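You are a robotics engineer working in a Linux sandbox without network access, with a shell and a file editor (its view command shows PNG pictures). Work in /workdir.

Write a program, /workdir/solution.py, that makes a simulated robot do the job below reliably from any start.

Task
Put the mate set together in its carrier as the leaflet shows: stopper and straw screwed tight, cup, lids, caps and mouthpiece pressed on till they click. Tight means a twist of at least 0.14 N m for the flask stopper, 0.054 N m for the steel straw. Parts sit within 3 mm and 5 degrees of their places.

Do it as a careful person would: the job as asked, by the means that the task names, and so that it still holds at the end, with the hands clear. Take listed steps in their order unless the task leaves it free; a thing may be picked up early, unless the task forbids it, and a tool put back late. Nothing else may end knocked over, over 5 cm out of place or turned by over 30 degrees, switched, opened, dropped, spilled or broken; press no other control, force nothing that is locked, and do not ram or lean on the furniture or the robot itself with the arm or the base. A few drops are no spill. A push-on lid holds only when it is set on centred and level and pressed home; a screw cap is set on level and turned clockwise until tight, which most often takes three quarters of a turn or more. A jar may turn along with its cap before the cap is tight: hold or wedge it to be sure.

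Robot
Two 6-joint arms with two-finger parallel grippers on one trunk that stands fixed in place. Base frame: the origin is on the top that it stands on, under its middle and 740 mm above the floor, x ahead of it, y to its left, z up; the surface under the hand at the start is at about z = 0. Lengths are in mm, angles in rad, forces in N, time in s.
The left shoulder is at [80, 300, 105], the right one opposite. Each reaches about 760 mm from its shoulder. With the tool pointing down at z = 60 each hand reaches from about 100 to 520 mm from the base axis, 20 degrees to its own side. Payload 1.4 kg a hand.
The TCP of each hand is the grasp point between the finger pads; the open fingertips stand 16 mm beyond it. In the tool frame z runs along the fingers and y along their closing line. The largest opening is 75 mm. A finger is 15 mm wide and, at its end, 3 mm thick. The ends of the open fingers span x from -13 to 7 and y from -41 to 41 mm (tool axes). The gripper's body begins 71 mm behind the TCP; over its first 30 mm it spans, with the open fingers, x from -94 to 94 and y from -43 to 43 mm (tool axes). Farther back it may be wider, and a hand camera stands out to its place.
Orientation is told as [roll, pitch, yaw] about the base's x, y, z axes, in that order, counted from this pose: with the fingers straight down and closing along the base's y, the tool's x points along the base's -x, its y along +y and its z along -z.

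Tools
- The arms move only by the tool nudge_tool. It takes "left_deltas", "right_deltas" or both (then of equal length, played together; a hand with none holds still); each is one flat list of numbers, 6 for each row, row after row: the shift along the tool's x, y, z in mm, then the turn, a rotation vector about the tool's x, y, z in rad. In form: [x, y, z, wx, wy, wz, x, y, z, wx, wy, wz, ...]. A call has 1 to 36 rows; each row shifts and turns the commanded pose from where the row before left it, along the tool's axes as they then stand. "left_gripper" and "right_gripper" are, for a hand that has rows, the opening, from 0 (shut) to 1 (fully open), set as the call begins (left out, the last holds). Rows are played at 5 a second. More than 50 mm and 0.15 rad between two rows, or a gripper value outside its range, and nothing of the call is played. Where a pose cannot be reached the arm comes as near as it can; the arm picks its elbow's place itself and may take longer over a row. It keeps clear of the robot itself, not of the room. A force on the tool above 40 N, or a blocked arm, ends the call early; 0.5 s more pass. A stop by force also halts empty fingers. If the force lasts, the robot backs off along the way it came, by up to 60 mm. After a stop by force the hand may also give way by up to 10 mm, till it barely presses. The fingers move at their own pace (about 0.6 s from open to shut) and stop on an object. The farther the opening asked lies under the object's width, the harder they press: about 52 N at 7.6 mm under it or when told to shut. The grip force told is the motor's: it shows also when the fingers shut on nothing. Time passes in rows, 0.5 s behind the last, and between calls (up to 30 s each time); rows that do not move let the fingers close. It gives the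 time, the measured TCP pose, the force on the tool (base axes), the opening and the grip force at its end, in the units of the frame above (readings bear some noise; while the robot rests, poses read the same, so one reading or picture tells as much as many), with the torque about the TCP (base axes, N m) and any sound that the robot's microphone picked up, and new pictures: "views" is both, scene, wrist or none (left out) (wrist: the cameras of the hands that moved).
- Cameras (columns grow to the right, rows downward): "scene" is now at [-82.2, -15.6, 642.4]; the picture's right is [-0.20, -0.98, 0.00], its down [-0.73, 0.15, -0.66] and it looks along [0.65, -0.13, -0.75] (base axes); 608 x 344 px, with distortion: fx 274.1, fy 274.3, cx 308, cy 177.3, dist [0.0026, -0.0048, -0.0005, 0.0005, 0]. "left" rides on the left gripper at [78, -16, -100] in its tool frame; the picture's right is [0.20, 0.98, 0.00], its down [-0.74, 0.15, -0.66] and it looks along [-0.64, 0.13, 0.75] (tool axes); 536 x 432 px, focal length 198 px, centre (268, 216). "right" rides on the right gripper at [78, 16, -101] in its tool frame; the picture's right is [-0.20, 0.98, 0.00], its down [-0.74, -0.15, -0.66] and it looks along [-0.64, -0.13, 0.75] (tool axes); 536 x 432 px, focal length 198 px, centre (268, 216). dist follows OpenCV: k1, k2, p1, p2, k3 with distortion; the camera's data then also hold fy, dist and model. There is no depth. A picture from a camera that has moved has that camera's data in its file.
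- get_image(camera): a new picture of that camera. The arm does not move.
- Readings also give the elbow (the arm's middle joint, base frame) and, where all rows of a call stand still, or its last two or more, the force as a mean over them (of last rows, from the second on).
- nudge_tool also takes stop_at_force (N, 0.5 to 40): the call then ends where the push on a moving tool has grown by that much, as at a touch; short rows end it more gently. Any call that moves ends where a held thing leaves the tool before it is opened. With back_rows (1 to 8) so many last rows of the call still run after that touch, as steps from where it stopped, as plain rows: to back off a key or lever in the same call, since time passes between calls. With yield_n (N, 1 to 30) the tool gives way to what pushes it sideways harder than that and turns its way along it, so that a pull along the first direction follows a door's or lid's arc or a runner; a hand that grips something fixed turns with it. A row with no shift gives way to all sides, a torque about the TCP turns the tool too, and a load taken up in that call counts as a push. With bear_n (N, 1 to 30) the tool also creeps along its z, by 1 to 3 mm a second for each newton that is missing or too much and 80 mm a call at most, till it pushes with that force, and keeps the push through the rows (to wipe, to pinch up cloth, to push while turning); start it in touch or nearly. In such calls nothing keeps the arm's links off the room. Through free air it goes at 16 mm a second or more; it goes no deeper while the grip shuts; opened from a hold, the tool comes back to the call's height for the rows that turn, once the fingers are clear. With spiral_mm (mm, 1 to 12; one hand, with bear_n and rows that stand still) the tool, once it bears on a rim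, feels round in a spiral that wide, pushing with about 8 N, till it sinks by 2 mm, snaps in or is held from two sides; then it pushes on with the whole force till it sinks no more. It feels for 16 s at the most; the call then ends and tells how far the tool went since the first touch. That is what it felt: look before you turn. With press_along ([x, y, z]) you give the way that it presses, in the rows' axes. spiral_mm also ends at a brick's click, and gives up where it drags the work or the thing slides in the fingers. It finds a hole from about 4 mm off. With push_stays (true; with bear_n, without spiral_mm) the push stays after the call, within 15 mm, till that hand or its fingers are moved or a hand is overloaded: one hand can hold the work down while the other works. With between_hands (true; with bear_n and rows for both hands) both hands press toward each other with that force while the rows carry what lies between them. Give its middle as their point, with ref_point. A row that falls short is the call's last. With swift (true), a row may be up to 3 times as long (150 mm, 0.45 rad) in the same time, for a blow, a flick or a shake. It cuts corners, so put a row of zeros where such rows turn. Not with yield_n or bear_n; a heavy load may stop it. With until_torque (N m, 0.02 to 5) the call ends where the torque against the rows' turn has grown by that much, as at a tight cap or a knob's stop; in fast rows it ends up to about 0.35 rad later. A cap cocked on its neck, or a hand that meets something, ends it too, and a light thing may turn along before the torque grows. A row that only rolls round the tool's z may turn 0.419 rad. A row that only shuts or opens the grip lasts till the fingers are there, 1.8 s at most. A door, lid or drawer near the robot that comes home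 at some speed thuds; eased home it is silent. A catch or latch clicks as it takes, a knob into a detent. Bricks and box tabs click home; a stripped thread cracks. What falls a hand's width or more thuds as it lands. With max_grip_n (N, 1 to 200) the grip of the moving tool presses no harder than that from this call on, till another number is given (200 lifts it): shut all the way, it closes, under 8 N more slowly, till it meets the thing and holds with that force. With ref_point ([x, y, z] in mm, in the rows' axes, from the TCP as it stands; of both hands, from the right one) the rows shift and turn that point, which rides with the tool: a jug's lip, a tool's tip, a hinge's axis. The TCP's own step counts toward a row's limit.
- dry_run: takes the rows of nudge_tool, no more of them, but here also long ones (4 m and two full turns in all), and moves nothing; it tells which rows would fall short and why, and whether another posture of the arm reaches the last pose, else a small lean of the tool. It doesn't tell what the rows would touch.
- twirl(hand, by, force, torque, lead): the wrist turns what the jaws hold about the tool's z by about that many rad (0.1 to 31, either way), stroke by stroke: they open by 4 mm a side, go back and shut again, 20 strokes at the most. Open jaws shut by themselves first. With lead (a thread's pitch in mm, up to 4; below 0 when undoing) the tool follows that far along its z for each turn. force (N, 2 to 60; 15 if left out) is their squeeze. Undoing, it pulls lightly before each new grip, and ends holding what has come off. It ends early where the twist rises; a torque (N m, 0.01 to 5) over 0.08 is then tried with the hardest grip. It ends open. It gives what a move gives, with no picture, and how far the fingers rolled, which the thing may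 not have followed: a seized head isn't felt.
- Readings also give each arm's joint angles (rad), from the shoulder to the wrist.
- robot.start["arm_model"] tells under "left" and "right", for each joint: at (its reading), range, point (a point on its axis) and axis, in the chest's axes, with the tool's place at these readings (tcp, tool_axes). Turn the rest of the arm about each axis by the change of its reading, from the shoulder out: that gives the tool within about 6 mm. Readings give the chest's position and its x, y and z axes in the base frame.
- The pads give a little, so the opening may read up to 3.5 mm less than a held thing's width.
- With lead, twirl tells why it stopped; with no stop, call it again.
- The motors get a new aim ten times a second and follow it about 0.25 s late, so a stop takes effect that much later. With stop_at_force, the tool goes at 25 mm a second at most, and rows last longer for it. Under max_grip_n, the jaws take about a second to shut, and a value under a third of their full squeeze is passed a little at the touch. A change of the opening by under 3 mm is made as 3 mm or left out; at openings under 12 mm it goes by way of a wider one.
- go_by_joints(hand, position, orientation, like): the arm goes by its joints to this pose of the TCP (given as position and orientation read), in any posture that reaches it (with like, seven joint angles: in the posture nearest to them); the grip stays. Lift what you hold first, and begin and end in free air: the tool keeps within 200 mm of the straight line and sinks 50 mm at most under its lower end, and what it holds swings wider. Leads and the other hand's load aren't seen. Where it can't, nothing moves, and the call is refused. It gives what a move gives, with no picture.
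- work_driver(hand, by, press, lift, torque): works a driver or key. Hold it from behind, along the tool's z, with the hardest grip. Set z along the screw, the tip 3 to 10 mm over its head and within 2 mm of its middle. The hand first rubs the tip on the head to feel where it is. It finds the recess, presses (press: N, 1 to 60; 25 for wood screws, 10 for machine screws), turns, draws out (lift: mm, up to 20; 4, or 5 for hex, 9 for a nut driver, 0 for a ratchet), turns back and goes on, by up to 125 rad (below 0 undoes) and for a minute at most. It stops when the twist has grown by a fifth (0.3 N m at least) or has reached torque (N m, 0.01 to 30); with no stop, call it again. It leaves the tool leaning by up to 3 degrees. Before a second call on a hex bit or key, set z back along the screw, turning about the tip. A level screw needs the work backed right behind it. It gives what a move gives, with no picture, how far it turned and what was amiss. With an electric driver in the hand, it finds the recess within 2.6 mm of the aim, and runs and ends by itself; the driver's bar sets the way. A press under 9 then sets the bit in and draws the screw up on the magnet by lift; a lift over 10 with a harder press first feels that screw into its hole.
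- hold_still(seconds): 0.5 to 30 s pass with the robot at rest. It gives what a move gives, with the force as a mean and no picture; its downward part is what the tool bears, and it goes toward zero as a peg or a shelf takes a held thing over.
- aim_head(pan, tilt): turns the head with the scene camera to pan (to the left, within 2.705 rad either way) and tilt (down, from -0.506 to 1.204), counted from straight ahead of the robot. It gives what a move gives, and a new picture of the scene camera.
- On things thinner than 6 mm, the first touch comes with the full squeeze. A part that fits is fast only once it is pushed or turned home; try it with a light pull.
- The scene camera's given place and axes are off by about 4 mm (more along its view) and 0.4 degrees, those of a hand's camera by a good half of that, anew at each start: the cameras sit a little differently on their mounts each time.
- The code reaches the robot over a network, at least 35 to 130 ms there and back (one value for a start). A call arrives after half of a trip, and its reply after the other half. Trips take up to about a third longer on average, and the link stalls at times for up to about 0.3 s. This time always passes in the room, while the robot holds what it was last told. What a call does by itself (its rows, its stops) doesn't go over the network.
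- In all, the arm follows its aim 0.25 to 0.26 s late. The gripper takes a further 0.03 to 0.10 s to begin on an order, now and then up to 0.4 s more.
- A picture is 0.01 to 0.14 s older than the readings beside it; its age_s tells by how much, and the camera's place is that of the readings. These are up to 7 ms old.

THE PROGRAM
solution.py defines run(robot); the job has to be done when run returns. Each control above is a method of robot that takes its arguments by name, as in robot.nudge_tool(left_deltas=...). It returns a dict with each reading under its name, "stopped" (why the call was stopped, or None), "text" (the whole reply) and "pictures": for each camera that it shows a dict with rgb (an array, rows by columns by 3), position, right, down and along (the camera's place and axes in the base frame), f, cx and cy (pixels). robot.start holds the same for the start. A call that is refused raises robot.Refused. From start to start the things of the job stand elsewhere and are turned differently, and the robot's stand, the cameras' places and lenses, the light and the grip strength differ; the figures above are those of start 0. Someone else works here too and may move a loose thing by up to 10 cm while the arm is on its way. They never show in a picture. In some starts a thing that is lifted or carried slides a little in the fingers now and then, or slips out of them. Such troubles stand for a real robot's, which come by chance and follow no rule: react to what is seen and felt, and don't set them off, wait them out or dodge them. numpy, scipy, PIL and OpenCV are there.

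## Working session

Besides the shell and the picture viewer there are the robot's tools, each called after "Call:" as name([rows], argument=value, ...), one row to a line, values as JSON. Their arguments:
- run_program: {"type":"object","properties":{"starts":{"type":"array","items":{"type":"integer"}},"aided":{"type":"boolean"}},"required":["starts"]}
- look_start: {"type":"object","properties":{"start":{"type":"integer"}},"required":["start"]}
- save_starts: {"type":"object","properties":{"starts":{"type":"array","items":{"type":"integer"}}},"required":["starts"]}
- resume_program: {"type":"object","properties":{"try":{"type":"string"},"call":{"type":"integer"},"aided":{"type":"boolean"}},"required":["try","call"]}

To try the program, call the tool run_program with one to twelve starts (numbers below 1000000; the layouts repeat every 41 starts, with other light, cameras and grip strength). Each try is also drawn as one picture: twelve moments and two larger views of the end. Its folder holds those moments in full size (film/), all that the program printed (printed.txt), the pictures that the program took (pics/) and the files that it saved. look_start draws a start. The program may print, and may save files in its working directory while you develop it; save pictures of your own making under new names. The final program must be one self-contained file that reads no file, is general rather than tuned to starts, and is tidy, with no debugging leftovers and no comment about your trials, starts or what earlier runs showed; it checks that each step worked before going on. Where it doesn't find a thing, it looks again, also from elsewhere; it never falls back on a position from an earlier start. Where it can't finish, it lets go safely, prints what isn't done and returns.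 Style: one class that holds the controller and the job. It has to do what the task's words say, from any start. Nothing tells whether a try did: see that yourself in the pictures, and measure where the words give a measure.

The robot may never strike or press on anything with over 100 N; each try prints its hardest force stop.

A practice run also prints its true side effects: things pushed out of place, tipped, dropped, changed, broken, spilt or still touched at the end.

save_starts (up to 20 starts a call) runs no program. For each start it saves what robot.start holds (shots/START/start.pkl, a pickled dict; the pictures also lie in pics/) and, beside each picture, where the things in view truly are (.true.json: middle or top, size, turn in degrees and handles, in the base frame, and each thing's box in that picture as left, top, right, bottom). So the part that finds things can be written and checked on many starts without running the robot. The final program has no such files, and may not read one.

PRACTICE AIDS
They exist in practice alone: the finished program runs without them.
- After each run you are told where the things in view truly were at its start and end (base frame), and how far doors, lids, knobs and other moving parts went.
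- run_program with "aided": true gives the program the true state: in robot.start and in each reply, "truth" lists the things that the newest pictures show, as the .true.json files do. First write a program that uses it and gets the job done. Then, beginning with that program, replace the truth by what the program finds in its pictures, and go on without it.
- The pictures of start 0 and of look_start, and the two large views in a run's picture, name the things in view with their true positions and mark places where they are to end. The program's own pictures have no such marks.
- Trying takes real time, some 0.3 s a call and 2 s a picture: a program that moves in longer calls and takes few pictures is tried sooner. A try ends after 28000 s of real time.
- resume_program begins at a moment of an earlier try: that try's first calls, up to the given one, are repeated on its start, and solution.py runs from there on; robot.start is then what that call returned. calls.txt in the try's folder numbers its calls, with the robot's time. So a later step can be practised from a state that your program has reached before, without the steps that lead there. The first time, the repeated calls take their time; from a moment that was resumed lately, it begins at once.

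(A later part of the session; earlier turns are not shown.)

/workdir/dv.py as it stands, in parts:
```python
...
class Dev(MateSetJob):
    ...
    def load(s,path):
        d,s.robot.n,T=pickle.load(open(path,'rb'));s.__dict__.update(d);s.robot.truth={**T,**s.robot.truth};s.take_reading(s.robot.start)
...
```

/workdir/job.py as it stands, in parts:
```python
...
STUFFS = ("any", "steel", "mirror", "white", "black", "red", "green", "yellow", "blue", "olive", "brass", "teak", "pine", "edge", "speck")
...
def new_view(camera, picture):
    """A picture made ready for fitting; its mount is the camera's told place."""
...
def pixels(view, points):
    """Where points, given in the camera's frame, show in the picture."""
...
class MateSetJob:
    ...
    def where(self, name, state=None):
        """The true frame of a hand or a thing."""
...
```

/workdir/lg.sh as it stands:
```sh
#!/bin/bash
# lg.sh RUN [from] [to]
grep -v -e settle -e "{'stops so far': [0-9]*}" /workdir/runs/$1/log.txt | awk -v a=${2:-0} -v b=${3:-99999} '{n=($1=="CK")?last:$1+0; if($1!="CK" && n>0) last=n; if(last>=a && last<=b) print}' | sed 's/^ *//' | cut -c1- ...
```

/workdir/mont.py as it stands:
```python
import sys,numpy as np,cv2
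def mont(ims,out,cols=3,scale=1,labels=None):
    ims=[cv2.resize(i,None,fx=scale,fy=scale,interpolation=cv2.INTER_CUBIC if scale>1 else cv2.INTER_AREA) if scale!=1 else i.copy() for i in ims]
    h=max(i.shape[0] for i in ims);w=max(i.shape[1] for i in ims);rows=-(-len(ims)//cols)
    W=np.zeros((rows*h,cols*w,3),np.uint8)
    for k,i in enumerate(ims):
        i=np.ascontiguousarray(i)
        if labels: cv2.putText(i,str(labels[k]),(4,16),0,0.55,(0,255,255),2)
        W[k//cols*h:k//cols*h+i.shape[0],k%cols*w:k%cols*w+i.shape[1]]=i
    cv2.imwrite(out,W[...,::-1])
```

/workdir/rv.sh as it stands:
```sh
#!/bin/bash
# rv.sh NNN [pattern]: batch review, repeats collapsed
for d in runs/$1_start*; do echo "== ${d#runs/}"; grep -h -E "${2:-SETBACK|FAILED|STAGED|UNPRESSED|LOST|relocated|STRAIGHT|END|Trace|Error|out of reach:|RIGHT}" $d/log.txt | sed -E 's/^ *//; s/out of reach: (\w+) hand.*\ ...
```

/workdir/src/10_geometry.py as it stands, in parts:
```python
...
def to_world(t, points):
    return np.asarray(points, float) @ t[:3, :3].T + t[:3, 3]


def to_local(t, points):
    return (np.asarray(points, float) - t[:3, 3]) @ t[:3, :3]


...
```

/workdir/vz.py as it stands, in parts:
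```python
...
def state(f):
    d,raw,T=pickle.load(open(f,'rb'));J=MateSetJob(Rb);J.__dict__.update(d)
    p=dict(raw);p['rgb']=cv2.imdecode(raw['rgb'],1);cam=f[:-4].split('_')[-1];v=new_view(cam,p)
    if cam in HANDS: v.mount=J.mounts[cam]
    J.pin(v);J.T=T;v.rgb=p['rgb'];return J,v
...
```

Call:
run_program(starts=[102,103,104,107,108,109,110,111], aided=true)

```text
start 102: the program ran to its end; ended at 2108 s after 907 calls; force stops 0; side effects: none; picture: runs/038_start102/film.png
truly, at the start (base frame, mm): mate carrier middle [328.0, -151.0, 37.0], turned 86.0 degrees; red flask middle [606.0, 134.0, 93.0], turned 12.0 degrees; yerba tin middle [307.0, 100.0, 50.0], turned 77.0 degrees; sugar tin middle [232.0, -461.0, 39.0], turned 39.0 degrees; wooden mate cup middle [364.0, -414.0, 44.0], turned 4.0 degrees; straw filter middle [369.0, -567.0, 26.0], turned 98.0 degrees; flask stopper middle [442.0, -96.0, 16.0], turned 114.0 degrees; steel flask cup middle [443.0, 187.0, 27.0], turned 121.0 degrees; green pouring lid middle [468.0, 70.0, 21.0], turned -80.0 degrees; green spout cap middle [567.0, 265.0, 9.0], turned -46.0 degrees; yellow pouring lid middle [644.0, -515.0, 21.0], turned -45.0 degrees; yellow spout cap middle [487.0, -337.0, 9.0], turned 113.0 degrees; steel straw middle [442.0, -454.0, 72.0], turned -90.0 degrees; blue mouthpiece middle [442.0, -504.0, 42.0], turned -90.0 degrees; straw holder middle [442.0, -454.0, 20.0], turned 0.0 degrees
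truly, at the end (base frame, mm): mate carrier middle [328.0, -151.0, 37.0], turned 86.0 degrees; red flask middle [320.0, -275.0, 107.0], turned -45.0 degrees; yerba tin middle [326.0, -196.0, 64.0], turned 51.0 degrees; sugar tin middle [330.0, -127.0, 53.0], turned 114.0 degrees; wooden mate cup middle [334.0, -59.0, 58.0], turned 77.0 degrees; straw filter middle [338.0, -6.0, 40.0], turned -95.0 degrees; steel flask cup middle [320.0, -275.0, 198.0], turned 74.0 degrees; green pouring lid middle [326.0, -196.0, 128.0], turned -112.0 degrees; green spout cap middle [326.0, -196.0, 145.0], turned -103.0 degrees; yellow pouring lid middle [330.0, -127.0, 106.0], turned 42.0 degrees; yellow spout cap middle [330.0, -127.0, 123.0], turned -175.0 degrees; steel straw middle [338.0, -6.0, 122.0], turned 2.0 degrees; blue mouthpiece middle [338.0, -6.0, 185.0], turned -16.0 degrees
The mate set is put together.

start 103: the program ran to its end; ended at 4283 s after 1321 calls; force stops 0; side effects: none; picture: runs/038_start103/film.png
truly, at the start (base frame, mm): mate carrier middle [197.0, 21.0, 37.0], turned -104.0 degrees; red flask middle [569.0, 506.0, 93.0], turned 21.0 degrees; yerba tin middle [457.0, 134.0, 50.0], turned 89.0 degrees; sugar tin middle [385.0, -324.0, 39.0], turned -77.0 degrees; wooden mate cup middle [469.0, -37.0, 44.0], turned -115.0 degrees; straw filter middle [304.0, -235.0, 26.0], turned -16.0 degrees; flask stopper middle [429.0, 521.0, 16.0], turned -129.0 degrees; steel flask cup middle [335.0, 300.0, 27.0], turned 20.0 degrees; green pouring lid middle [502.0, 378.0, 21.0], turned 121.0 degrees; green spout cap middle [279.0, 402.0, 9.0], turned 109.0 degrees; yellow pouring lid middle [379.0, 141.0, 21.0],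 turned 119.0 degrees; yellow spout cap middle [479.0, -347.0, 9.0], turned -167.0 degrees; steel straw middle [373.0, -135.0, 72.0], turned -80.0 degrees; blue mouthpiece middle [381.0, -185.0, 42.0], turned -80.0 degrees; straw holder middle [372.0, -135.0, 20.0], turned 10.0 degrees; leaflet middle [673.0, 164.0, 133.0], turned -91.0 degrees
truly, at the end (base frame, mm): mate carrier middle [197.0, 21.0, 37.0], turned -104.0 degrees; red flask middle [227.0, 142.0, 107.0], turned -25.0 degrees; yerba tin middle [208.0, 64.0, 64.0], turned 54.0 degrees; sugar tin middle [191.0, -3.0, 53.0], turned -7.0 degrees; wooden mate cup middle [175.0, -68.0, 58.0], turned -84.0 degrees; straw filter middle [162.0, -120.0, 40.0], turned 74.0 degrees; flask stopper middle [227.0, 142.0, 201.0], turned 180.0 degrees; steel flask cup middle [335.0, 300.0, 27.0], turned 20.0 degrees; green pouring lid middle [208.0, 64.0, 128.0], turned 42.0 degrees; green spout cap middle [279.0, 402.0, 9.0], turned 109.0 degrees; yellow pouring lid middle [379.0, 141.0, 21.0], turned 119.0 degrees; yellow spout cap middle [479.0, -347.0, 9.0], turned -167.0 degrees; steel straw middle [162.0, -120.0, 122.0], turned -15.0 degrees; blue mouthpiece middle [381.0, -185.0, 42.0], turned -80.0 degrees
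Not done: yellow lid, steel cup, mouthpiece, yellow cap, green cap (the yellow lid is not to be found).

start 104: the program ran to its end; ended at 1926 s after 860 calls; force stops 0; side effects: none; picture: runs/038_start104/film.png
truly, at the start (base frame, mm): mate carrier middle [269.0, 65.0, 37.0], turned -103.0 degrees; red flask middle [340.0, 385.0, 93.0], turned 160.0 degrees; yerba tin middle [536.0, 374.0, 50.0], turned -118.0 degrees; sugar tin middle [493.0, -408.0, 39.0], turned 67.0 degrees; wooden mate cup middle [421.0, -37.0, 44.0], turned -66.0 degrees; straw filter middle [421.0, 29.0, 26.0], turned 73.0 degrees; flask stopper middle [385.0, 513.0, 16.0], turned -116.0 degrees; steel flask cup middle [448.0, 137.0, 27.0], turned -98.0 degrees; green pouring lid middle [679.0, 468.0, 21.0], turned -64.0 degrees; green spout cap middle [404.0, 230.0, 9.0], turned 6.0 degrees; yellow pouring lid middle [347.0, -253.0, 21.0], turned -35.0 degrees; yellow spout cap middle [201.0, -175.0, 9.0], turned -88.0 degrees; steel straw middle [464.0, -201.0, 72.0], turned -119.0 degrees; blue mouthpiece middle [440.0, -245.0, 42.0], turned -119.0 degrees; straw holder middle [464.0, -201.0, 20.0], turned -29.0 degrees; leaflet middle [666.0, 48.0, 133.0], turned -92.0 degrees
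truly, at the end (base frame, mm): mate carrier middle [269.0, 65.0, 37.0], turned -103.0 degrees; red flask middle [296.0, 186.0, 107.0], turned 114.0 degrees; yerba tin middle [278.0, 110.0, 64.0], turned -168.0 degrees; sugar tin middle [263.0, 42.0, 53.0], turned 153.0 degrees; wooden mate cup middle [248.0, -26.0, 58.0], turned -48.0 degrees; straw filter middle [236.0, -77.0, 40.0], turned 76.0 degrees; steel flask cup middle [296.0, 186.0, 198.0], turned -44.0 degrees; green pouring lid middle [278.0, 110.0, 128.0], turned -52.0 degrees; green spout cap middle [278.0, 110.0, 145.0], turned -35.0 degrees; yellow pouring lid middle [263.0, 42.0, 106.0], turned 14.0 degrees; yellow spout cap middle [263.0, 42.0, 123.0], turned -66.0 degrees; steel straw middle [236.0, -77.0, 122.0], turned -57.0 degrees; blue mouthpiece middle [236.0, -77.0, 185.0], turned -76.0 degrees
The mate set is put together.

start 107: the program ran to its end; ended at 2007 s after 872 calls; force stops 0; side effects: none; picture: runs/038_start107/film.png
truly, at the start (base frame, mm): mate carrier middle [271.0, -66.0, 37.0], turned 100.0 degrees; red flask middle [645.0, 270.0, 93.0], turned -60.0 degrees; yerba tin middle [601.0, 431.0, 50.0], turned 138.0 degrees; sugar tin middle [554.0, -505.0, 39.0], turned -83.0 degrees; wooden mate cup middle [420.0, -87.0, 44.0], turned 95.0 degrees; straw filter middle [398.0, -480.0, 26.0], turned 97.0 degrees; flask stopper middle [395.0, -1.0, 16.0], turned 68.0 degrees; steel flask cup middle [239.0, 191.0, 27.0], turned -172.0 degrees; green pouring lid middle [497.0, 426.0, 21.0], turned -99.0 degrees; green spout cap middle [348.0, 288.0, 9.0], turned -27.0 degrees; yellow pouring lid middle [440.0, -202.0, 21.0], turned -139.0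 degrees; yellow spout cap middle [536.0, -406.0, 9.0], turned 150.0 degrees; steel straw middle [421.0, -374.0, 72.0], turned -73.0 degrees; blue mouthpiece middle [436.0, -422.0, 42.0], turned -73.0 degrees; straw holder middle [421.0, -374.0, 20.0], turned 17.0 degrees; leaflet middle [632.0, -63.0, 133.0], turned -100.0 degrees
truly, at the end (base frame, mm): mate carrier middle [271.0, -66.0, 37.0], turned 100.0 degrees; red flask middle [292.0, -188.0, 107.0], turned -125.0 degrees; yerba tin middle [279.0, -110.0, 64.0], turned 62.0 degrees; sugar tin middle [267.0, -42.0, 53.0], turned -9.0 degrees; wooden mate cup middle [255.0, 23.0, 58.0], turned -179.0 degrees; straw filter middle [245.0, 77.0, 40.0], turned 101.0 degrees; steel flask cup middle [292.0, -188.0, 198.0], turned 156.0 degrees; green pouring lid middle [279.0, -110.0, 128.0], turned -178.0 degrees; green spout cap middle [279.0, -110.0, 145.0], turned -86.0 degrees; yellow pouring lid middle [267.0, -42.0, 106.0], turned -114.0 degrees; yellow spout cap middle [267.0, -42.0, 123.0], turned -135.0 degrees; steel straw middle [245.0, 77.0, 122.0], turned 12.0 degrees; blue mouthpiece middle [245.0, 78.0, 185.0], turned 9.0 degrees
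The mate set is put together.

start 108: the program ran to its end; ended at 1914 s after 836 calls; force stops 0; side effects: none; picture: runs/038_start108/film.png
truly, at the start (base frame, mm): mate carrier middle [247.0, 91.0, 37.0], turned -92.0 degrees; red flask middle [284.0, 529.0, 93.0], turned -118.0 degrees; yerba tin middle [504.0, 409.0, 50.0], turned -23.0 degrees; sugar tin middle [139.0, -76.0, 39.0], turned 84.0 degrees; wooden mate cup middle [289.0, -407.0, 44.0], turned 88.0 degrees; straw filter middle [244.0, -152.0, 26.0], turned 48.0 degrees; flask stopper middle [421.0, 308.0, 16.0], turned -70.0 degrees; steel flask cup middle [427.0, 101.0, 27.0], turned 59.0 degrees; green pouring lid middle [264.0, 395.0, 21.0], turned -41.0 degrees; green spout cap middle [341.0, 170.0, 9.0], turned -22.0 degrees; yellow pouring lid middle [176.0, -209.0, 21.0], turned -135.0 degrees; yellow spout cap middle [472.0, -53.0, 9.0], turned -106.0 degrees; steel straw middle [348.0, -267.0, 72.0], turned -89.0 degrees; blue mouthpiece middle [349.0, -317.0, 42.0], turned -89.0 degrees; straw holder middle [348.0, -267.0, 20.0], turned 1.0 degrees; leaflet middle [620.0, 47.0, 133.0], turned -92.0 degrees
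truly, at the end (base frame, mm): mate carrier middle [247.0, 91.0, 37.0], turned -92.0 degrees; red flask middle [251.0, 215.0, 107.0], turned -169.0 degrees; yerba tin middle [248.0, 136.0, 64.0], turned -79.0 degrees; sugar tin middle [245.0, 67.0, 53.0], turned 110.0 degrees; wooden mate cup middle [243.0, -2.0, 58.0], turned 170.0 degrees; straw filter middle [241.0, -55.0, 40.0], turned 86.0 degrees; steel flask cup middle [251.0, 215.0, 198.0], turned 76.0 degrees; green pouring lid middle [248.0, 136.0, 128.0], turned -129.0 degrees; green spout cap middle [248.0, 136.0, 145.0], turned -61.0 degrees; yellow pouring lid middle [245.0, 67.0, 106.0], turned -144.0 degrees; yellow spout cap middle [245.0, 67.0, 123.0], turned -51.0 degrees; steel straw middle [241.0, -55.0, 122.0], turned -33.0 degrees; blue mouthpiece middle [241.0, -55.0, 185.0], turned -31.0 degrees
The mate set is put together.

start 109: the program ran to its end; ended at 1863 s after 824 calls; force stops 0; side effects: none; picture: runs/038_start109/film.png
truly, at the start (base frame, mm): mate carrier middle [304.0, -3.0, 37.0], turned 151.0 degrees; red flask middle [540.0, 286.0, 93.0], turned 49.0 degrees; yerba tin middle [174.0, 189.0, 50.0], turned -70.0 degrees; sugar tin middle [440.0, -455.0, 39.0], turned 109.0 degrees; wooden mate cup middle [502.0, -321.0, 44.0], turned 27.0 degrees; straw filter middle [217.0, -207.0, 26.0], turned -61.0 degrees; flask stopper middle [369.0, 312.0, 16.0], turned -60.0 degrees; steel flask cup middle [293.0, 218.0, 27.0], turned 53.0 degrees; green pouring lid middle [221.0, 473.0, 21.0], turned 17.0 degrees; green spout cap middle [295.0, 350.0, 9.0], turned -152.0 degrees; yellow pouring lid middle [298.0, -307.0, 21.0], turned 43.0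 degrees; yellow spout cap middle [272.0, -394.0, 9.0], turned 158.0 degrees; steel straw middle [390.0, -241.0, 72.0], turned -94.0 degrees; blue mouthpiece middle [387.0, -291.0, 42.0], turned -94.0 degrees; straw holder middle [390.0, -241.0, 20.0], turned -4.0 degrees; leaflet middle [616.0, -14.0, 133.0], turned -91.0 degrees
truly, at the end (base frame, mm): mate carrier middle [304.0, -3.0, 37.0], turned 151.0 degrees; red flask middle [411.0, -65.0, 107.0], turned 1.0 degrees; yerba tin middle [343.0, -25.0, 64.0], turned -126.0 degrees; sugar tin middle [284.0, 9.0, 53.0], turned -179.0 degrees; wooden mate cup middle [223.0, 42.0, 58.0], turned 37.0 degrees; straw filter middle [177.0, 68.0, 40.0], turned -32.0 degrees; steel flask cup middle [411.0, -65.0, 198.0], turned -13.0 degrees; green pouring lid middle [343.0, -25.0, 128.0], turned -91.0 degrees; green spout cap middle [343.0, -25.0, 145.0], turned 158.0 degrees; yellow pouring lid middle [284.0, 9.0, 106.0], turned 53.0 degrees; yellow spout cap middle [284.0, 9.0, 123.0], turned -125.0 degrees; steel straw middle [177.0, 68.0, 122.0], turned -12.0 degrees; blue mouthpiece middle [177.0, 68.0, 185.0], turned -22.0 degrees
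The mate set is put together.

start 110: the program ran to its end; ended at 2233 s after 1027 calls; force stops 0; side effects: none; picture: runs/038_start110/film.png
truly, at the start (base frame, mm): mate carrier middle [204.0, -47.0, 37.0], turned 78.0 degrees; red flask middle [581.0, 219.0, 93.0], turned -37.0 degrees; yerba tin middle [393.0, 365.0, 50.0], turned -89.0 degrees; sugar tin middle [439.0, -466.0, 39.0], turned -149.0 degrees; wooden mate cup middle [240.0, -382.0, 44.0], turned -38.0 degrees; straw filter middle [379.0, 19.0, 26.0], turned -103.0 degrees; flask stopper middle [252.0, 299.0, 16.0], turned 5.0 degrees; steel flask cup middle [448.0, 65.0, 27.0], turned -146.0 degrees; green pouring lid middle [551.0, 372.0, 21.0], turned -145.0 degrees; green spout cap middle [397.0, 261.0, 9.0], turned 120.0 degrees; yellow pouring lid middle [471.0, -110.0, 21.0], turned 139.0 degrees; yellow spout cap middle [526.0, -355.0, 9.0], turned -138.0 degrees; steel straw middle [421.0, -335.0, 72.0], turned -97.0 degrees; blue mouthpiece middle [415.0, -385.0, 42.0], turned -97.0 degrees; straw holder middle [421.0, -335.0, 20.0], turned -7.0 degrees; leaflet middle [642.0, -66.0, 133.0], turned -87.0 degrees
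truly, at the end (base frame, mm): mate carrier middle [203.0, -47.0, 37.0], turned 77.0 degrees; red flask middle [176.0, -169.0, 107.0], turned -107.0 degrees; yerba tin middle [194.0, -91.0, 64.0], turned -171.0 degrees; sugar tin middle [209.0, -24.0, 53.0], turned -63.0 degrees; wooden mate cup middle [223.0, 42.0, 58.0], turned 80.0 degrees; straw filter middle [235.0, 96.0, 40.0], turned -103.0 degrees; steel flask cup middle [176.0, -169.0, 198.0], turned -180.0 degrees; green pouring lid middle [194.0, -91.0, 128.0], turned 124.0 degrees; green spout cap middle [194.0, -91.0, 145.0], turned 44.0 degrees; yellow pouring lid middle [209.0, -24.0, 106.0], turned 165.0 degrees; yellow spout cap middle [209.0, -24.0, 123.0], turned -82.0 degrees; steel straw middle [235.0, 96.0, 122.0], turned 8.0 degrees; blue mouthpiece middle [235.0, 96.0, 185.0], turned -12.0 degrees
The mate set is put together.

start 111: the program ran to its end; ended at 1977 s after 858 calls; force stops 0; side effects: none; picture: runs/038_start111/film.png
truly, at the start (base frame, mm): mate carrier middle [254.0, -211.0, 37.0], turned -90.0 degrees; red flask middle [354.0, 269.0, 93.0], turned -111.0 degrees; yerba tin middle [375.0, 131.0, 50.0], turned -67.0 degrees; sugar tin middle [355.0, -508.0, 39.0], turned -129.0 degrees; wooden mate cup middle [509.0, -582.0, 44.0], turned -43.0 degrees; straw filter middle [382.0, -120.0, 26.0], turned -98.0 degrees; flask stopper middle [370.0, -60.0, 16.0], turned 120.0 degrees; steel flask cup middle [574.0, 236.0, 27.0], turned -62.0 degrees; green pouring lid middle [189.0, 251.0, 21.0], turned 173.0 degrees; green spout cap middle [332.0, 31.0, 9.0], turned -158.0 degrees; yellow pouring lid middle [437.0, -304.0, 21.0],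 turned -69.0 degrees; yellow spout cap middle [222.0, -553.0, 9.0], turned -152.0 degrees; steel straw middle [355.0, -330.0, 72.0], turned -93.0 degrees; blue mouthpiece middle [352.0, -380.0, 42.0], turned -93.0 degrees; straw holder middle [355.0, -330.0, 20.0], turned -3.0 degrees; leaflet middle [614.0, -108.0, 133.0], turned -94.0 degrees
truly, at the end (base frame, mm): mate carrier middle [254.0, -211.0, 37.0], turned -90.0 degrees; red flask middle [255.0, -87.0, 107.0], turned -173.0 degrees; yerba tin middle [254.0, -164.0, 64.0], turned -103.0 degrees; sugar tin middle [254.0, -235.0, 53.0], turned -106.0 degrees; wooden mate cup middle [253.0, -303.0, 58.0], turned 44.0 degrees; straw filter middle [253.0, -357.0, 40.0], turned -93.0 degrees; steel flask cup middle [255.0, -87.0, 198.0], turned -111.0 degrees; green pouring lid middle [254.0, -164.0, 128.0], turned 143.0 degrees; green spout cap middle [254.0, -164.0, 145.0], turned -176.0 degrees; yellow pouring lid middle [254.0, -235.0, 106.0], turned -16.0 degrees; yellow spout cap middle [254.0, -235.0, 123.0], turned -88.0 degrees; steel straw middle [253.0, -357.0, 122.0], turned -84.0 degrees; blue mouthpiece middle [253.0, -357.0, 185.0], turned -129.0 degrees
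The mate set is put together.
```

```bash
cd /workdir; ./rv.sh 038 "SETBACK|FAILED|STAGED|UNPRESSED|LOST|relocated|Trace|Error|BUG|out of reach:|SEARCH|survey" | cut -c1-210 | head -70
```

```text
== 038_start102
27 SEARCH filter filter yaw 98 z 0 tilt 0 xy [369.0, -567.0]
survey 
CK survey call 33 131s wait 49 cpu 27 t 112 rss 330
127 SETBACK flask : the left hand was stopped on its way | flask:16
128 relocated flask by 0 flask yaw 9 z 0 tilt 0 xy [594.0, 136.0] [611.6  133.36]
134 SEARCH flask flask yaw 9 z 0 tilt 0 xy [594.0, 136.0]
140 relocated flask by 1 flask yaw 9 z 0 tilt 0 xy [594.0, 136.0] [597.6 136. ]
== 038_start103
27 SEARCH filter filter yaw -16 z 0 tilt 0 xy [304.0, -235.0]
survey 
CK survey call 33 133s wait 49 cpu 27 t 110 rss 327
498 SETBACK yellow lid : the yellow lid is not where it was | 
503 SETBACK yellow lid : the yellow lid is not where it was | 
509 SEARCH yellow lid yellow lid yaw 119 z 0 tilt 0 xy [379.0, 141.0]
671 SEARCH yellow lid yellow lid yaw 119 z 0 tilt 0 xy [379.0, 141.0]
(+12 repeats)
== 038_start104
27 SEARCH filter filter yaw 73 z 0 tilt 0 xy [421.0, 29.0]
survey 
CK survey call 33 135s wait 50 cpu 28 t 113 rss 329
38 SETBACK sugar tin : the sugar tin is not where it was | sugar tin:53
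42 relocated sugar tin by 51 sugar tin yaw 74 z 0 tilt 0 xy [483.0, -458.0] [ 485.04 -455.79]
== 038_start107
27 SEARCH filter filter yaw 97 z 0 tilt 0 xy [398.0, -480.0]
survey 
CK survey call 33 138s wait 50 cpu 28 t 109 rss 330
== 038_start108
27 SEARCH filter filter yaw 48 z 0 tilt 0 xy [244.0, -152.0]
survey 
CK survey call 34 133s wait 53 cpu 27 t 118 rss 329
== 038_start109
27 SEARCH filter filter yaw -61 z 0 tilt 0 xy [217.0, -207.0]
survey 
CK survey call 33 136s wait 50 cpu 26 t 110 rss 331
36 SETBACK sugar tin : the sugar tin is not where it was | sugar tin:85
40 relocated sugar tin by 87 sugar tin yaw 105 z 0 tilt 0 xy [520.0, -486.0] [ 521.14 -486.39]
== 038_start110
25 SEARCH filter filter yaw -103 z 0 tilt 0 xy [379.0, 19.0]
survey 
CK survey call 31 127s wait 47 cpu 26 t 107 rss 315
769 UNPRESSED steel cup push 3
769 SETBACK steel cup : the steel cup does not go into its place | 
854 relocated holder by 67 holder yaw -8 z 0 tilt 0 xy [419.0, -335.0] [ 356.73 -329.86]
855 relocated leaflet by 87 leaflet yaw -87 z 0 tilt 0 xy [642.0, -66.0] [ 618.1  -144.65]
855 UNPRESSED mouthpiece push 17
855 SETBACK mouthpiece : a thing was moved | holder:62 leaflet:76
858 FAILED set_down the left hand was stopped on its way
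865 relocated holder by 65 holder yaw -8 z 0 tilt 0 xy [419.0, -335.0] [ 421.84 -332.08]
866 relocated leaflet by 83 leaflet yaw -87 z 0 tilt 0 xy [642.0, -66.0] [623.33 -55.42]
866 FAILED set_down a thing was moved
== 038_start111
27 SEARCH filter filter yaw -98 z 0 tilt 0 xy [382.0, -120.0]
survey 
CK survey call 33 136s wait 50 cpu 26 t 112 rss 328
49 SETBACK sugar tin : the right hand was stopped on its way | sugar tin:18
50 relocated sugar tin by 0 sugar tin yaw -133 z 0 tilt 0 xy [364.0, -492.0] [ 354.2  -507.62]
56 SEARCH sugar tin sugar tin yaw -133 z 0 tilt 0 xy [364.0, -492.0]
62 relocated sugar tin by 1 sugar tin yaw -133 z 0 tilt 0 xy [364.0, -492.0] [ 363.   -494.22]
593 OOR right the arm would meet the robot's body
623 OOR right the arm would meet the robot's body
```

View /workdir/runs/038_start103/film.png

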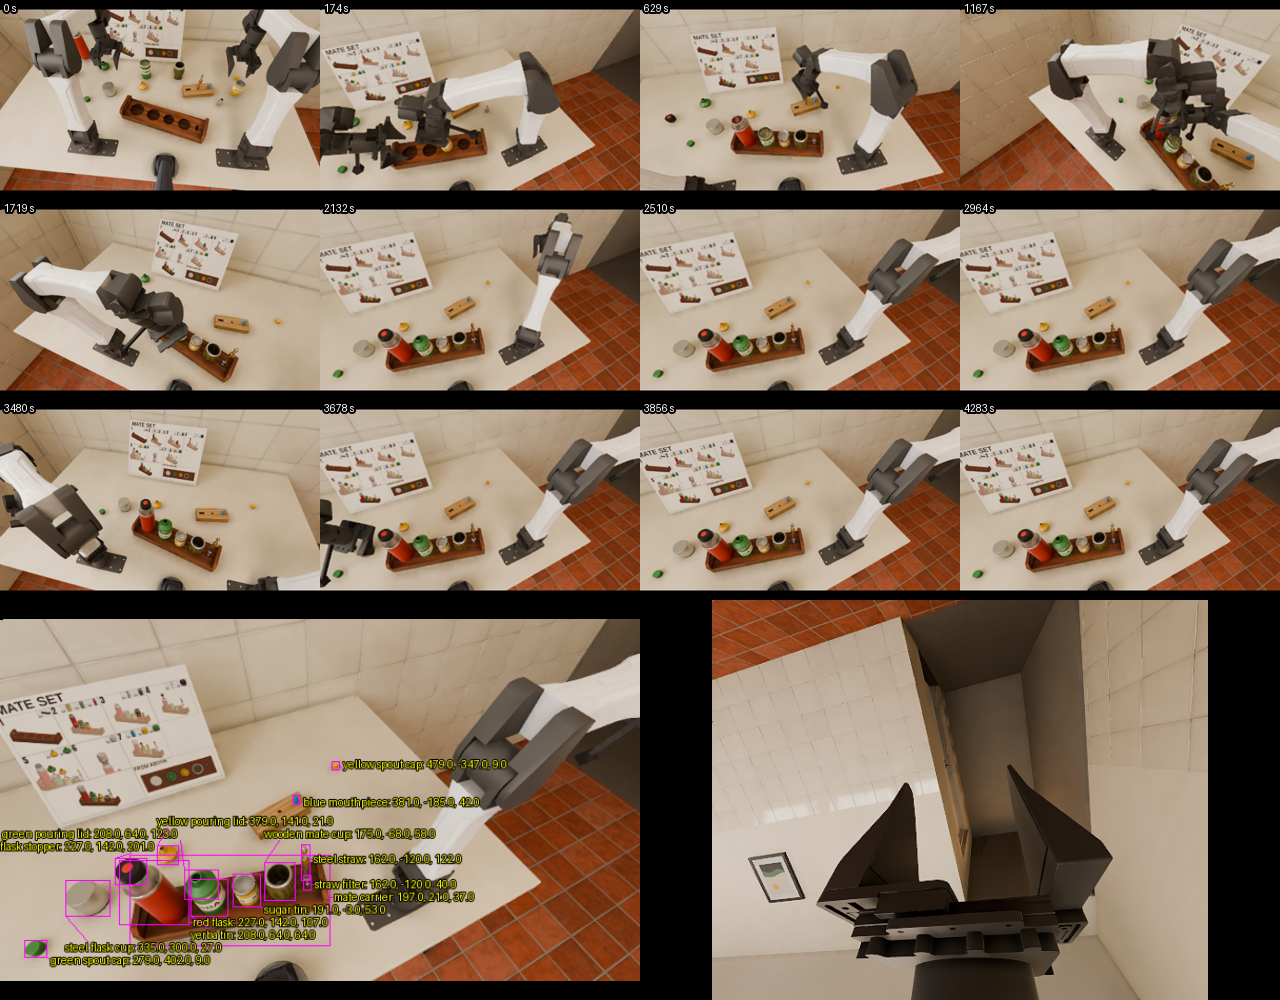

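```bash
cd /workdir && grep -E "^(49[0-9]|50[0-9]|51[0-9]) " runs/038_start103/fits.txt | grep -o -E "^[0-9]+ [a-z]+|yellow (lid|cap):[^ ]+|sugar tin:[^ ]+" | tr '\n' ' ' | cut -c1-1500; echo; grep "yellow lid" runs/038_start103/cands.txt | head -12 | cut -c1-150; grep -E "identify" runs/038_start103/log.txt | head -4 | cut -c1-200; echo; ./lg.sh 038_start102 120 128 | cut -c1-220; ./lg.sh 038_start111 40 50 | cut -c1-220
```

```text
492 left yellow cap:38/0.82/0.3 493 scene sugar tin:120/0.48/0.3! yellow lid:30/0.93/0.4 yellow cap:31/0.95/0.2 498 left yellow lid:82/0.20/1.3! yellow cap:36/0.51/0.1! 501 scene sugar tin:120/0.50/0.4! yellow lid:91/0.83/0.6 yellow cap:37/1.00/0.4 503 left yellow lid:82/0.18/0.9! yellow cap:36/0.73/0.4 506 scene sugar tin:120/0.50/0.5! yellow lid:91/0.80/0.5 yellow cap:37/1.00/0.3 512 left yellow lid:83/0.30/1.1! 514 left yellow lid:79/0.27/0.4! 517 left yellow lid:81/0.51/0.9! 519 left 

7 yellow lid 4 False 1.42/3 1.02/460 0.76/501
7 yellow lid 4 False 1.42/3 1.02/460 0.68/493
7 yellow lid 4 False 1.42/3 0.22/498 0.14/493
27 yellow lid 14 False 1.39/2 0.56/486 0.34/717
27 yellow lid 14 False 1.39/2 0.56/486 0.34/717
509 yellow lid 2 False 1.19/1 0.16/498 0.06/789 0.06/346 0.05/347 0.05/769 0.04/790
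517 yellow lid 3 True 0.31/2
517 yellow lid 3 False 0.58/674 0.51/639 0.46/656 0.46/648 0.44/720 0.41/636 0.38/706
519 yellow lid 1 False 0.64/698 0.57/744 0.56/670 0.55/687 0.47/659 0.45/725 0.33/712
525 yellow lid 3 True 0.37/685 0.32/714
525 yellow lid 3 False 0.67/768 0.58/676 0.47/752 0.37/792 0.36/685 0.33/738 0.11/611
527 yellow lid 1 False 0.52/21 0.23/179 0.20/1018 0.17/440 0.16/650 0.11/1045 0.10/1014
    517 identify yellow lid 3 views [(-27, 0, 0), (-49, 180, 3), (-62, 123, -91)] lost yellow lid yaw 119 z 0 tilt 0 xy [379.0, 141.0]
    525 identify yellow lid 3 views [(-36, 90, 61), (-40, 180, -10), (-40, 90, -170)] lost yellow lid yaw 119 z 0 tilt 0 xy [379.0, 141.0]
    533 identify yellow lid 3 views [(-36, 90, 61), (-39, 123, 127), (-40, 90, 132)] lost yellow lid yaw 119 z 0 tilt 0 xy [379.0, 141.0]
    536 identify yellow lid 1 views [(0, 180, 15), (-1, 90, 46), (-1, 90, -40)] lost yellow lid yaw 119 z 0 tilt 0 xy [379.0, 141.0]

125 picked F[-0. -0. -3.] T[ 0.    0.   -0.01] op 57.0 g 54 flask yaw 12 z 20 tilt 2 xy [603.0, 134.0] pinch [  0.2  -0.3 125.3]
126 !! stopped in row 5 (left hand): the held thing left the tool; the commanded pose is now the measured one
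127 SETBACK flask : the left hand was stopped on its way | flask:16 | missed set()
128 relocated flask by 0 flask yaw 9 z 0 tilt 0 xy [594.0, 136.0] [611.6  133.36]
CK recover call 130 276s wait 169 cpu 45 t 320 rss 330
47 picked F[ 1.  0. -1.] T[0.   0.01 0.02] op 43.3 g 27 sugar tin yaw -129 z 32 tilt 1 xy [354.0, -507.0] pinch [-0.1  0.2 56.8]
48 !! stopped in row 4 (right hand): the held thing left the tool; the commanded pose is now the measured one
49 SETBACK sugar tin : the right hand was stopped on its way | sugar tin:18 | missed set()
50 relocated sugar tin by 0 sugar tin yaw -133 z 0 tilt 0 xy [364.0, -492.0] [ 354.2  -507.62]
CK recover call 52 163s wait 69 cpu 31 t 147 rss 328
```

```bash
cd /workdir && python vs.py 038_start103 496 514 3 0.8 2>&1 | tail -2; cat vs.py | head -30
```

```text
512 left leaflet:31/0.69/1.3 carrier:76/0.71/1.3 flask:20/0.83/1.6 yerba tin:71/0.58/0.3 yellow lid:83/0.30/1.1! holder:104/0.76/1.4 mouthpiece:36/0.79/2.0
514 left leaflet:46/0.74/0.8 steel cup:55/0.45/0.5! yellow lid:79/0.27/0.4! holder:23/0.80/1.3 green lid:105/0.74/0.5
import sys,glob,cv2
from mont import mont
d=sorted(glob.glob('runs/%s*'%sys.argv[1]))[0];a,b=int(sys.argv[2]),int(sys.argv[3]);cols=int(sys.argv[4]) if len(sys.argv)>4 else 3;sc=float(sys.argv[5]) if len(sys.argv)>5 else 1
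F=[f for f in sorted(glob.glob(d+'/o[0-9]*.jpg')) if a<=int(f.split('/o')[-1].split('_')[0])<=b]
mont([cv2.imread(f)[...,::-1] for f in F],'v/a.png',cols,sc,[f.split('/o')[-1][:-4] for f in F])
for l in open(d+'/fits.txt'):
    if a<=int(l.split()[0])<=b: print(l.strip()[:330])
```

```bash
cd /workdir && cat vz.py; cat hues.py | head -40; cat > /tmp/t.py <<'E'
import sys; sys.path.insert(0,'/workdir')
import pickle,cv2,numpy as np
from job import *
from mont import mont
ims=[]
for f in ['s0498_left','s0503_left','s0512_left']:
    d,raw,T=pickle.load(open('runs/038_start103/%s.pkl'%f,'rb'))
    rgb=cv2.imdecode(raw['rgb'],1);pic=dict(raw,rgb=rgb)
    v=new_view('left',pic)
    ims+=[rgb,np.dstack([v.odds[STUFFS.index(s)] for s in('yellow','pine','teak')])]
mont(ims,'v/a.png',2,0.9)
E
python /tmp/t.py
```

```text
"""vz.py RUN a b name [cols] [half]: crops round a thing, with the state's outline before the fit, and the truth"""
import sys,glob
from dv import *
from mont import mont
class Rb: start=pickle.load(open('/workdir/shots/0/start.pkl','rb'));Refused=Exception
def state(f):
    d,raw,T=pickle.load(open(f,'rb'));J=MateSetJob(Rb);J.__dict__.update(d)
    p=dict(raw);p['rgb']=cv2.imdecode(raw['rgb'],1);cam=f[:-4].split('_')[-1];v=new_view(cam,p)
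    if cam in HANDS: v.mount=J.mounts[cam]
    J.pin(v);J.T=T;v.rgb=p['rgb'];return J,v
def files(run,a,b):
    d=sorted(glob.glob('/workdir/runs/%s*'%run))[0]
    return [f for f in sorted(glob.glob(d+'/s[0-9]*.pkl')) if a<=int(f.split('/')[-1][1:5])<=b]
def ck(run,n):
    J=MateSetJob(Rb);d,_,J.T=pickle.load(open(sorted(glob.glob('/workdir/runs/%s*/ck_%d.pkl'%(run,n)))[0],'rb'));J.__dict__.update(d);J.robot=Rb;return J
if __name__=='__main__':
    name=sys.argv[4];cols=int(sys.argv[5]) if len(sys.argv)>5 else 5;h=int(sys.argv[6]) if len(sys.argv)>6 else 50;ims=[];L=[]
    for f in files(sys.argv[1],int(sys.argv[2]),int(sys.argv[3])):
        J,v=state(f)
        if name not in J.things: continue
        c=to_local(v.lens,to_world(J.where(name),[[0,0,SHAPES[name].height/2]]))
        if not in_picture(v,c)[0]: continue
        c=pixels(v,c)[0];k=150/h;M=np.array([[k,0,150-k*c[0]],[0,k,150-k*c[1]]]);im=cv2.warpAffine(v.rgb,M,(300,300),flags=cv2.INTER_CUBIC)
        F=J.fit(v,name)
        if F:
            for p,a in zip(F.trace.at,F.agreeing): cv2.circle(im,tuple((M@[*p,1]).round().astype(int).tolist()),1,(0,255,0) if a>.5 else (255,0,0),-1)
        if v.camera in HANDS: im=im[::-1,::-1].copy()
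        ims.append(im);L.append(f.split('/')[-1][2:-4]+(' %.2f'%F.support if F else '')+(' t%d'%J.T[name]['tilt'] if name in J.T else ''))
    mont(ims,'v/a.png',cols,1,L)
import pickle,numpy as np,cv2
from mont import mont
def feats(rgb):
    I=cv2.GaussianBlur(rgb.astype(np.float32),(0,0),.7)+6
    l=I.sum(-1);br=I[l>np.median(l)];w=np.median(br/br.sum(-1,keepdims=True),0)*np.median(br.sum(-1))/np.array([1.05,1,.91])
    return cv2.cvtColor((I/w).astype(np.float32),cv2.COLOR_RGB2HSV)
def plot(pics,ch):
    W,N=1400,320;H=np.zeros((N,W));C=np.zeros((N,W,3))
    for rgb in pics:
        F=feats(rgb);h=(F[...,0]+20)%360;h=np.where(h<110,h*9,990+(h-110)*3);g=cv2.morphologyEx(F[...,1],cv2.MORPH_GRADIENT,np.ones((3,3)))<.15
        if ch==2: g&=F[...,1]>.4
        i=np.clip((1-F[g][:,ch]/(1 if ch==1 else 1.5))*N,0,N-1).astype(int)//4*4;j=np.clip(h[g],0,W-1).astype(int)//4*4
        np.add.at(H,(i,j),1);np.add.at(C,(i,j),rgb[g])
    im=(C/np.maximum(H,1)[...,None]);a=np.clip(np.log(H+1)/np.log(100),0,1)[...,None];im=(im*a+255*(1-a))[::4,::4].astype(np.uint8);im=cv2.resize(im,(W,N),interpolation=0)
    for k in list(range(-20,90,10))+list(range(90,230,20)):
        x=(k+20)*9 if k<90 else 990+(k-90)*3;cv2.line(im,(x,0),(x,N),(150,150,150));cv2.putText(im,'%d'%k,(x,12),0,.4,(0,0,0))
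    for k in np.arange(0,1,.2): cv2.line(im,(0,int(N*(1-k))),(W,int(N*(1-k))),(150,150,150));cv2.putText(im,'%.1f'%(k*(1 if ch==1 else 1.5)),(0,int(N*(1-k))),0,.4,(0,0,0))
    return im
A=[pickle.load(open(f'shots/{s}/start.pkl','rb'))['pictures'] for s in range(43)]
Wr=[p[h]['rgb'] for p in A for h in('left','right')]
mont([plot([p['scene']['rgb'] for p in A],1),plot(Wr,1),plot(Wr,2)],'v/a.png',1)
```

View /workdir/v/a.png

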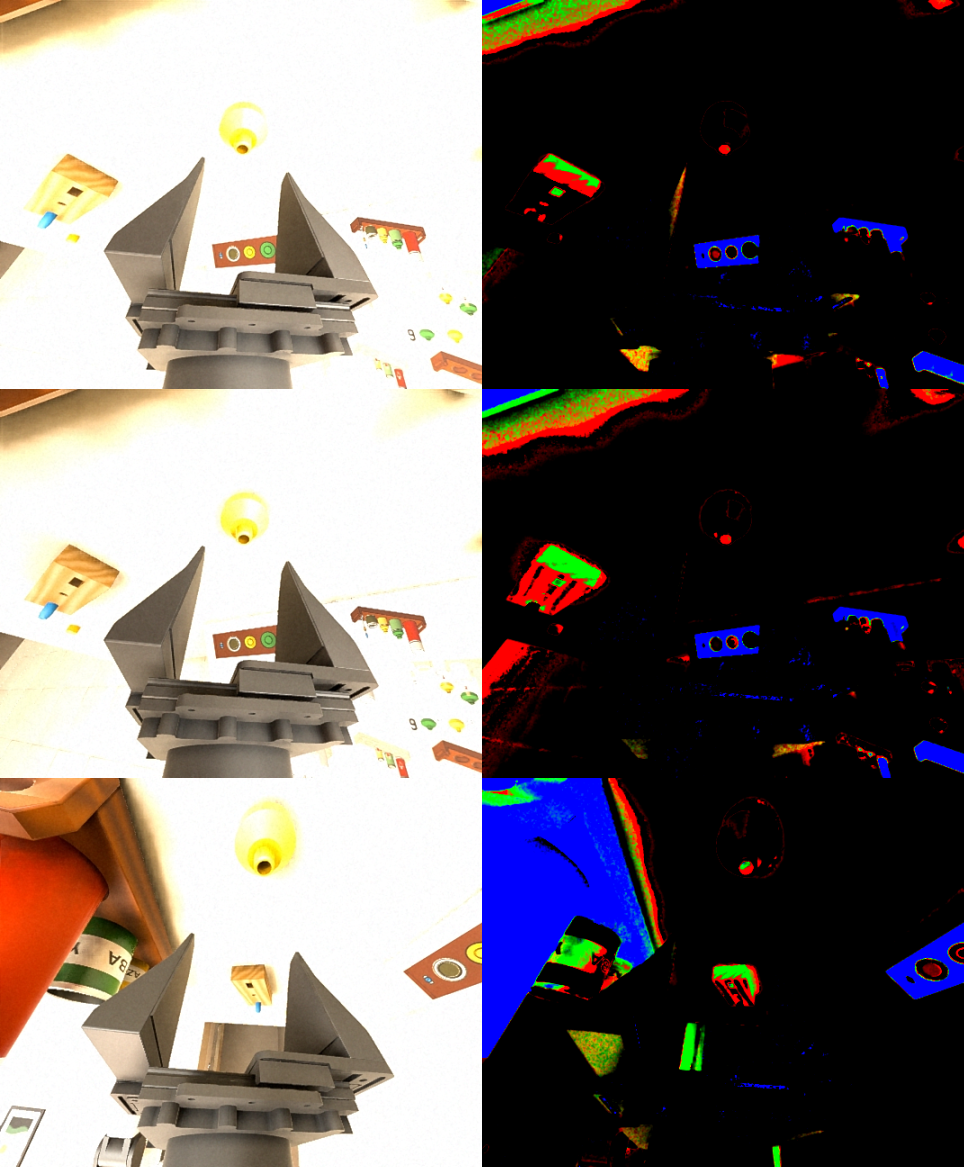

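```bash
cd /workdir && cat > /tmp/t.py <<'E'
import sys; sys.path.insert(0,'/workdir')
import pickle,cv2,numpy as np,glob,re,collections
rows=[]
for d in sorted(glob.glob('runs/03[4-8]_start*')):
    try: L=open(d+'/fits.txt').read().splitlines()
    except: continue
    fit={}
    for l in L:
        n,c=l.split()[:2];fit.setdefault((int(n),c),{a.strip():(int(b),float(s)) for a,b,s in re.findall(r'([a-z ]+):(\d+)/([\d.]+)/',l[len(n)+len(c)+1:])})
    C=collections.defaultdict(list)
    for f in sorted(glob.glob(d+'/s[0-9]*.pkl')):
        n,c=f.split('/')[-1][1:-4].split('_')
        _,raw,T=pickle.load(open(f,'rb'));rgb=cv2.imdecode(raw['rgb'],1)
        cl=(rgb[...,0]>=250).mean();C[c].append(cl);rows.append((f,cl,fit.get((int(n),c),{})))
    print(d[5:],' '.join('%s %.2f/%.2f'%(c[0],np.median(v),np.max(v)) for c,v in sorted(C.items())),end=' | ')
pickle.dump(rows,open('/tmp/clip.pkl','wb'))
print()
names=sorted({n for r in rows for n in r[2]})
for n in names:
    out=[]
    for lo,hi in((0,.05),(.05,.2),(.2,.4),(.4,1)):
        s=[r[2][n][1] for r in rows if lo<=r[1]<hi and n in r[2] and r[2][n][0]>40 and 'scene' not in r[0]]
        out.append('%4d %.2f %.2f'%(len(s),np.median(s),np.percentile(s,15)) if s else ' '*14)
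    print('%-11s'%n,' | '.join(out))
E
python /tmp/t.py
```

```text
034_start24 l 0.00/0.04 r 0.00/0.01 s 0.00/0.00 | 034_start53 l 0.03/0.22 r 0.00/0.17 s 0.00/0.01 | 034_start60 l 0.00/0.02 r 0.00/0.05 s 0.00/0.00 | 034_start64 l 0.00/0.08 r 0.05/0.24 s 0.00/0.00 | 034_start77 l 0.00/0.03 r 0.00/0.00 s 0.00/0.00 | 034_start9 l 0.00/0.03 r 0.00/0.01 s 0.00/0.00 | 035_start50 l 0.00/0.02 r 0.00/0.12 s 0.00/0.00 | 035_start54 l 0.00/0.10 r 0.00/0.12 s 0.00/0.00 | 035_start65 l 0.00/0.11 r 0.00/0.00 s 0.00/0.00 | 035_start71 l 0.00/0.05 r 0.00/0.04 s 0.00/0.00 | 035_start78 l 0.00/0.22 r 0.00/0.00 s 0.00/0.00 | 035_start94 l 0.05/0.23 r 0.00/0.01 s 0.00/0.00 | 036_start86 l 0.01/0.48 r 0.00/0.00 s 0.00/0.00 | 036_start88 l 0.00/0.01 r 0.00/0.00 s 0.00/0.00 | 036_start89 l 0.00/0.00 r 0.00/0.00 s 0.00/0.01 | 036_start93 l 0.11/0.45 r 0.00/0.19 s 0.00/0.00 | 036_start96 l 0.00/0.00 r 0.24/0.70 s 0.00/0.01 | 036_start97 l 0.00/0.00 r 0.00/0.03 s 0.00/0.01 | 036_start98 l 0.00/0.04 r 0.00/0.04 s 0.00/0.00 | 036_start99 l 0.00/0.10 r 0.00/0.06 s 0.00/0.00 | 038_start102 l 0.00/0.18 r 0.00/0.12 s 0.00/0.00 | 038_start103 l 0.74/0.79 r 0.00/0.07 s 0.00/0.00 | 038_start104 l 0.00/0.23 r 0.00/0.07 s 0.00/0.01 | 038_start107 l 0.00/0.05 r 0.00/0.06 s 0.00/0.00 | 038_start108 l 0.00/0.03 r 0.00/0.05 s 0.00/0.00 | 038_start109 l 0.05/0.26 r 0.00/0.10 s 0.00/0.00 | 038_start110 l 0.00/0.05 r 0.00/0.11 s 0.00/0.00 | 038_start111 l 0.00/0.14 r 0.00/0.00 s 0.00/0.01 | 
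carrier     3700 0.77 0.63 |  312 0.80 0.68 |   68 0.80 0.68 |   80 0.76 0.63
filter       937 0.78 0.66 |  101 0.77 0.69 |   26 0.81 0.72 |   22 0.77 0.67
flask       2473 0.78 0.69 |  222 0.84 0.71 |   28 0.80 0.71 |   52 0.59 0.43
green cap    222 1.00 0.94 |    9 0.98 0.92 |                |    5 1.00 0.82
green lid   2251 0.76 0.69 |  117 0.75 0.71 |   18 0.82 0.72 |   44 0.78 0.72
holder      2770 0.88 0.76 |  197 0.89 0.77 |   40 0.93 0.85 |   83 0.77 0.68
leaflet     3408 0.82 0.72 |  240 0.80 0.71 |   64 0.80 0.70 |   86 0.69 0.57
left          25 0.99 0.97 |    2 1.00 1.00 |                |    1 1.00 1.00
mate cup    2843 0.77 0.66 |  203 0.80 0.67 |   53 0.82 0.72 |   56 0.80 0.74
mouthpiece   392 0.86 0.79 |   21 0.87 0.80 |    8 0.84 0.64 |    5 0.85 0.80
right         27 1.00 0.97 |                |                |    1 1.00 1.00
steel cup   2341 0.72 0.60 |  145 0.77 0.64 |   29 0.77 0.56 |   53 0.33 0.22
stopper     1764 0.86 0.66 |  123 0.88 0.61 |   26 0.89 0.64 |   21 0.71 0.58
straw       2405 0.77 0.62 |  163 0.75 0.52 |   38 0.76 0.57 |   54 0.78 0.72
sugar tin   2511 0.73 0.61 |  208 0.78 0.61 |   51 0.78 0.49 |   54 0.57 0.49
yellow cap                 |                |                |               
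yellow lid  2293 0.81 0.72 |  167 0.81 0.72 |   41 0.85 0.77 |   78 0.45 0.27
yerba tin   2699 0.73 0.63 |  221 0.79 0.68 |   39 0.74 0.65 |   60 0.63 0.48
```

```bash
cd /workdir && cat > /tmp/t.py <<'E'
import sys; sys.path.insert(0,'/workdir')
from vz import *
rows=pickle.load(open('/tmp/clip.pkl','rb'))
ims=[];L=[]
for name,k in (('steel cup',10),('flask',5),('sugar tin',5),('yerba tin',2),('stopper',3)):
    R=[r for r in rows if r[1]>.4 and name in r[2] and r[2][name][0]>50]
    R=sorted(R,key=lambda r:r[2][name][1]);R=[R[int(i)] for i in np.linspace(0,len(R)*.8,k)]
    for f,cl,fit in R:
        J,v=state(f)
        c=to_local(v.lens,to_world(J.where(name),[[0,0,SHAPES[name].height/2]]))
        h=max(SHAPES[name].height,50)*.8*198/max(c[0,2],60)+8
        c=pixels(v,c)[0];k=120/h;M=np.array([[k,0,120-k*c[0]],[0,k,120-k*c[1]]]);im=cv2.warpAffine(v.rgb,M,(240,240),flags=cv2.INTER_CUBIC)
        F=J.fit(v,name)
        if F:
            for p,a in zip(F.trace.at,F.agreeing): cv2.circle(im,tuple((M@[*p,1]).round().astype(int).tolist()),1,(0,200,0) if a>.5 else (0,0,255),-1)
        ims.append(im[::-1,::-1].copy());L.append(f.split('start')[1][:-4]+' %.2f'%fit[name][1])
mont(ims,'v/a.png',5,1,L)
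E
python /tmp/t.py
```

```text
(no output)
```

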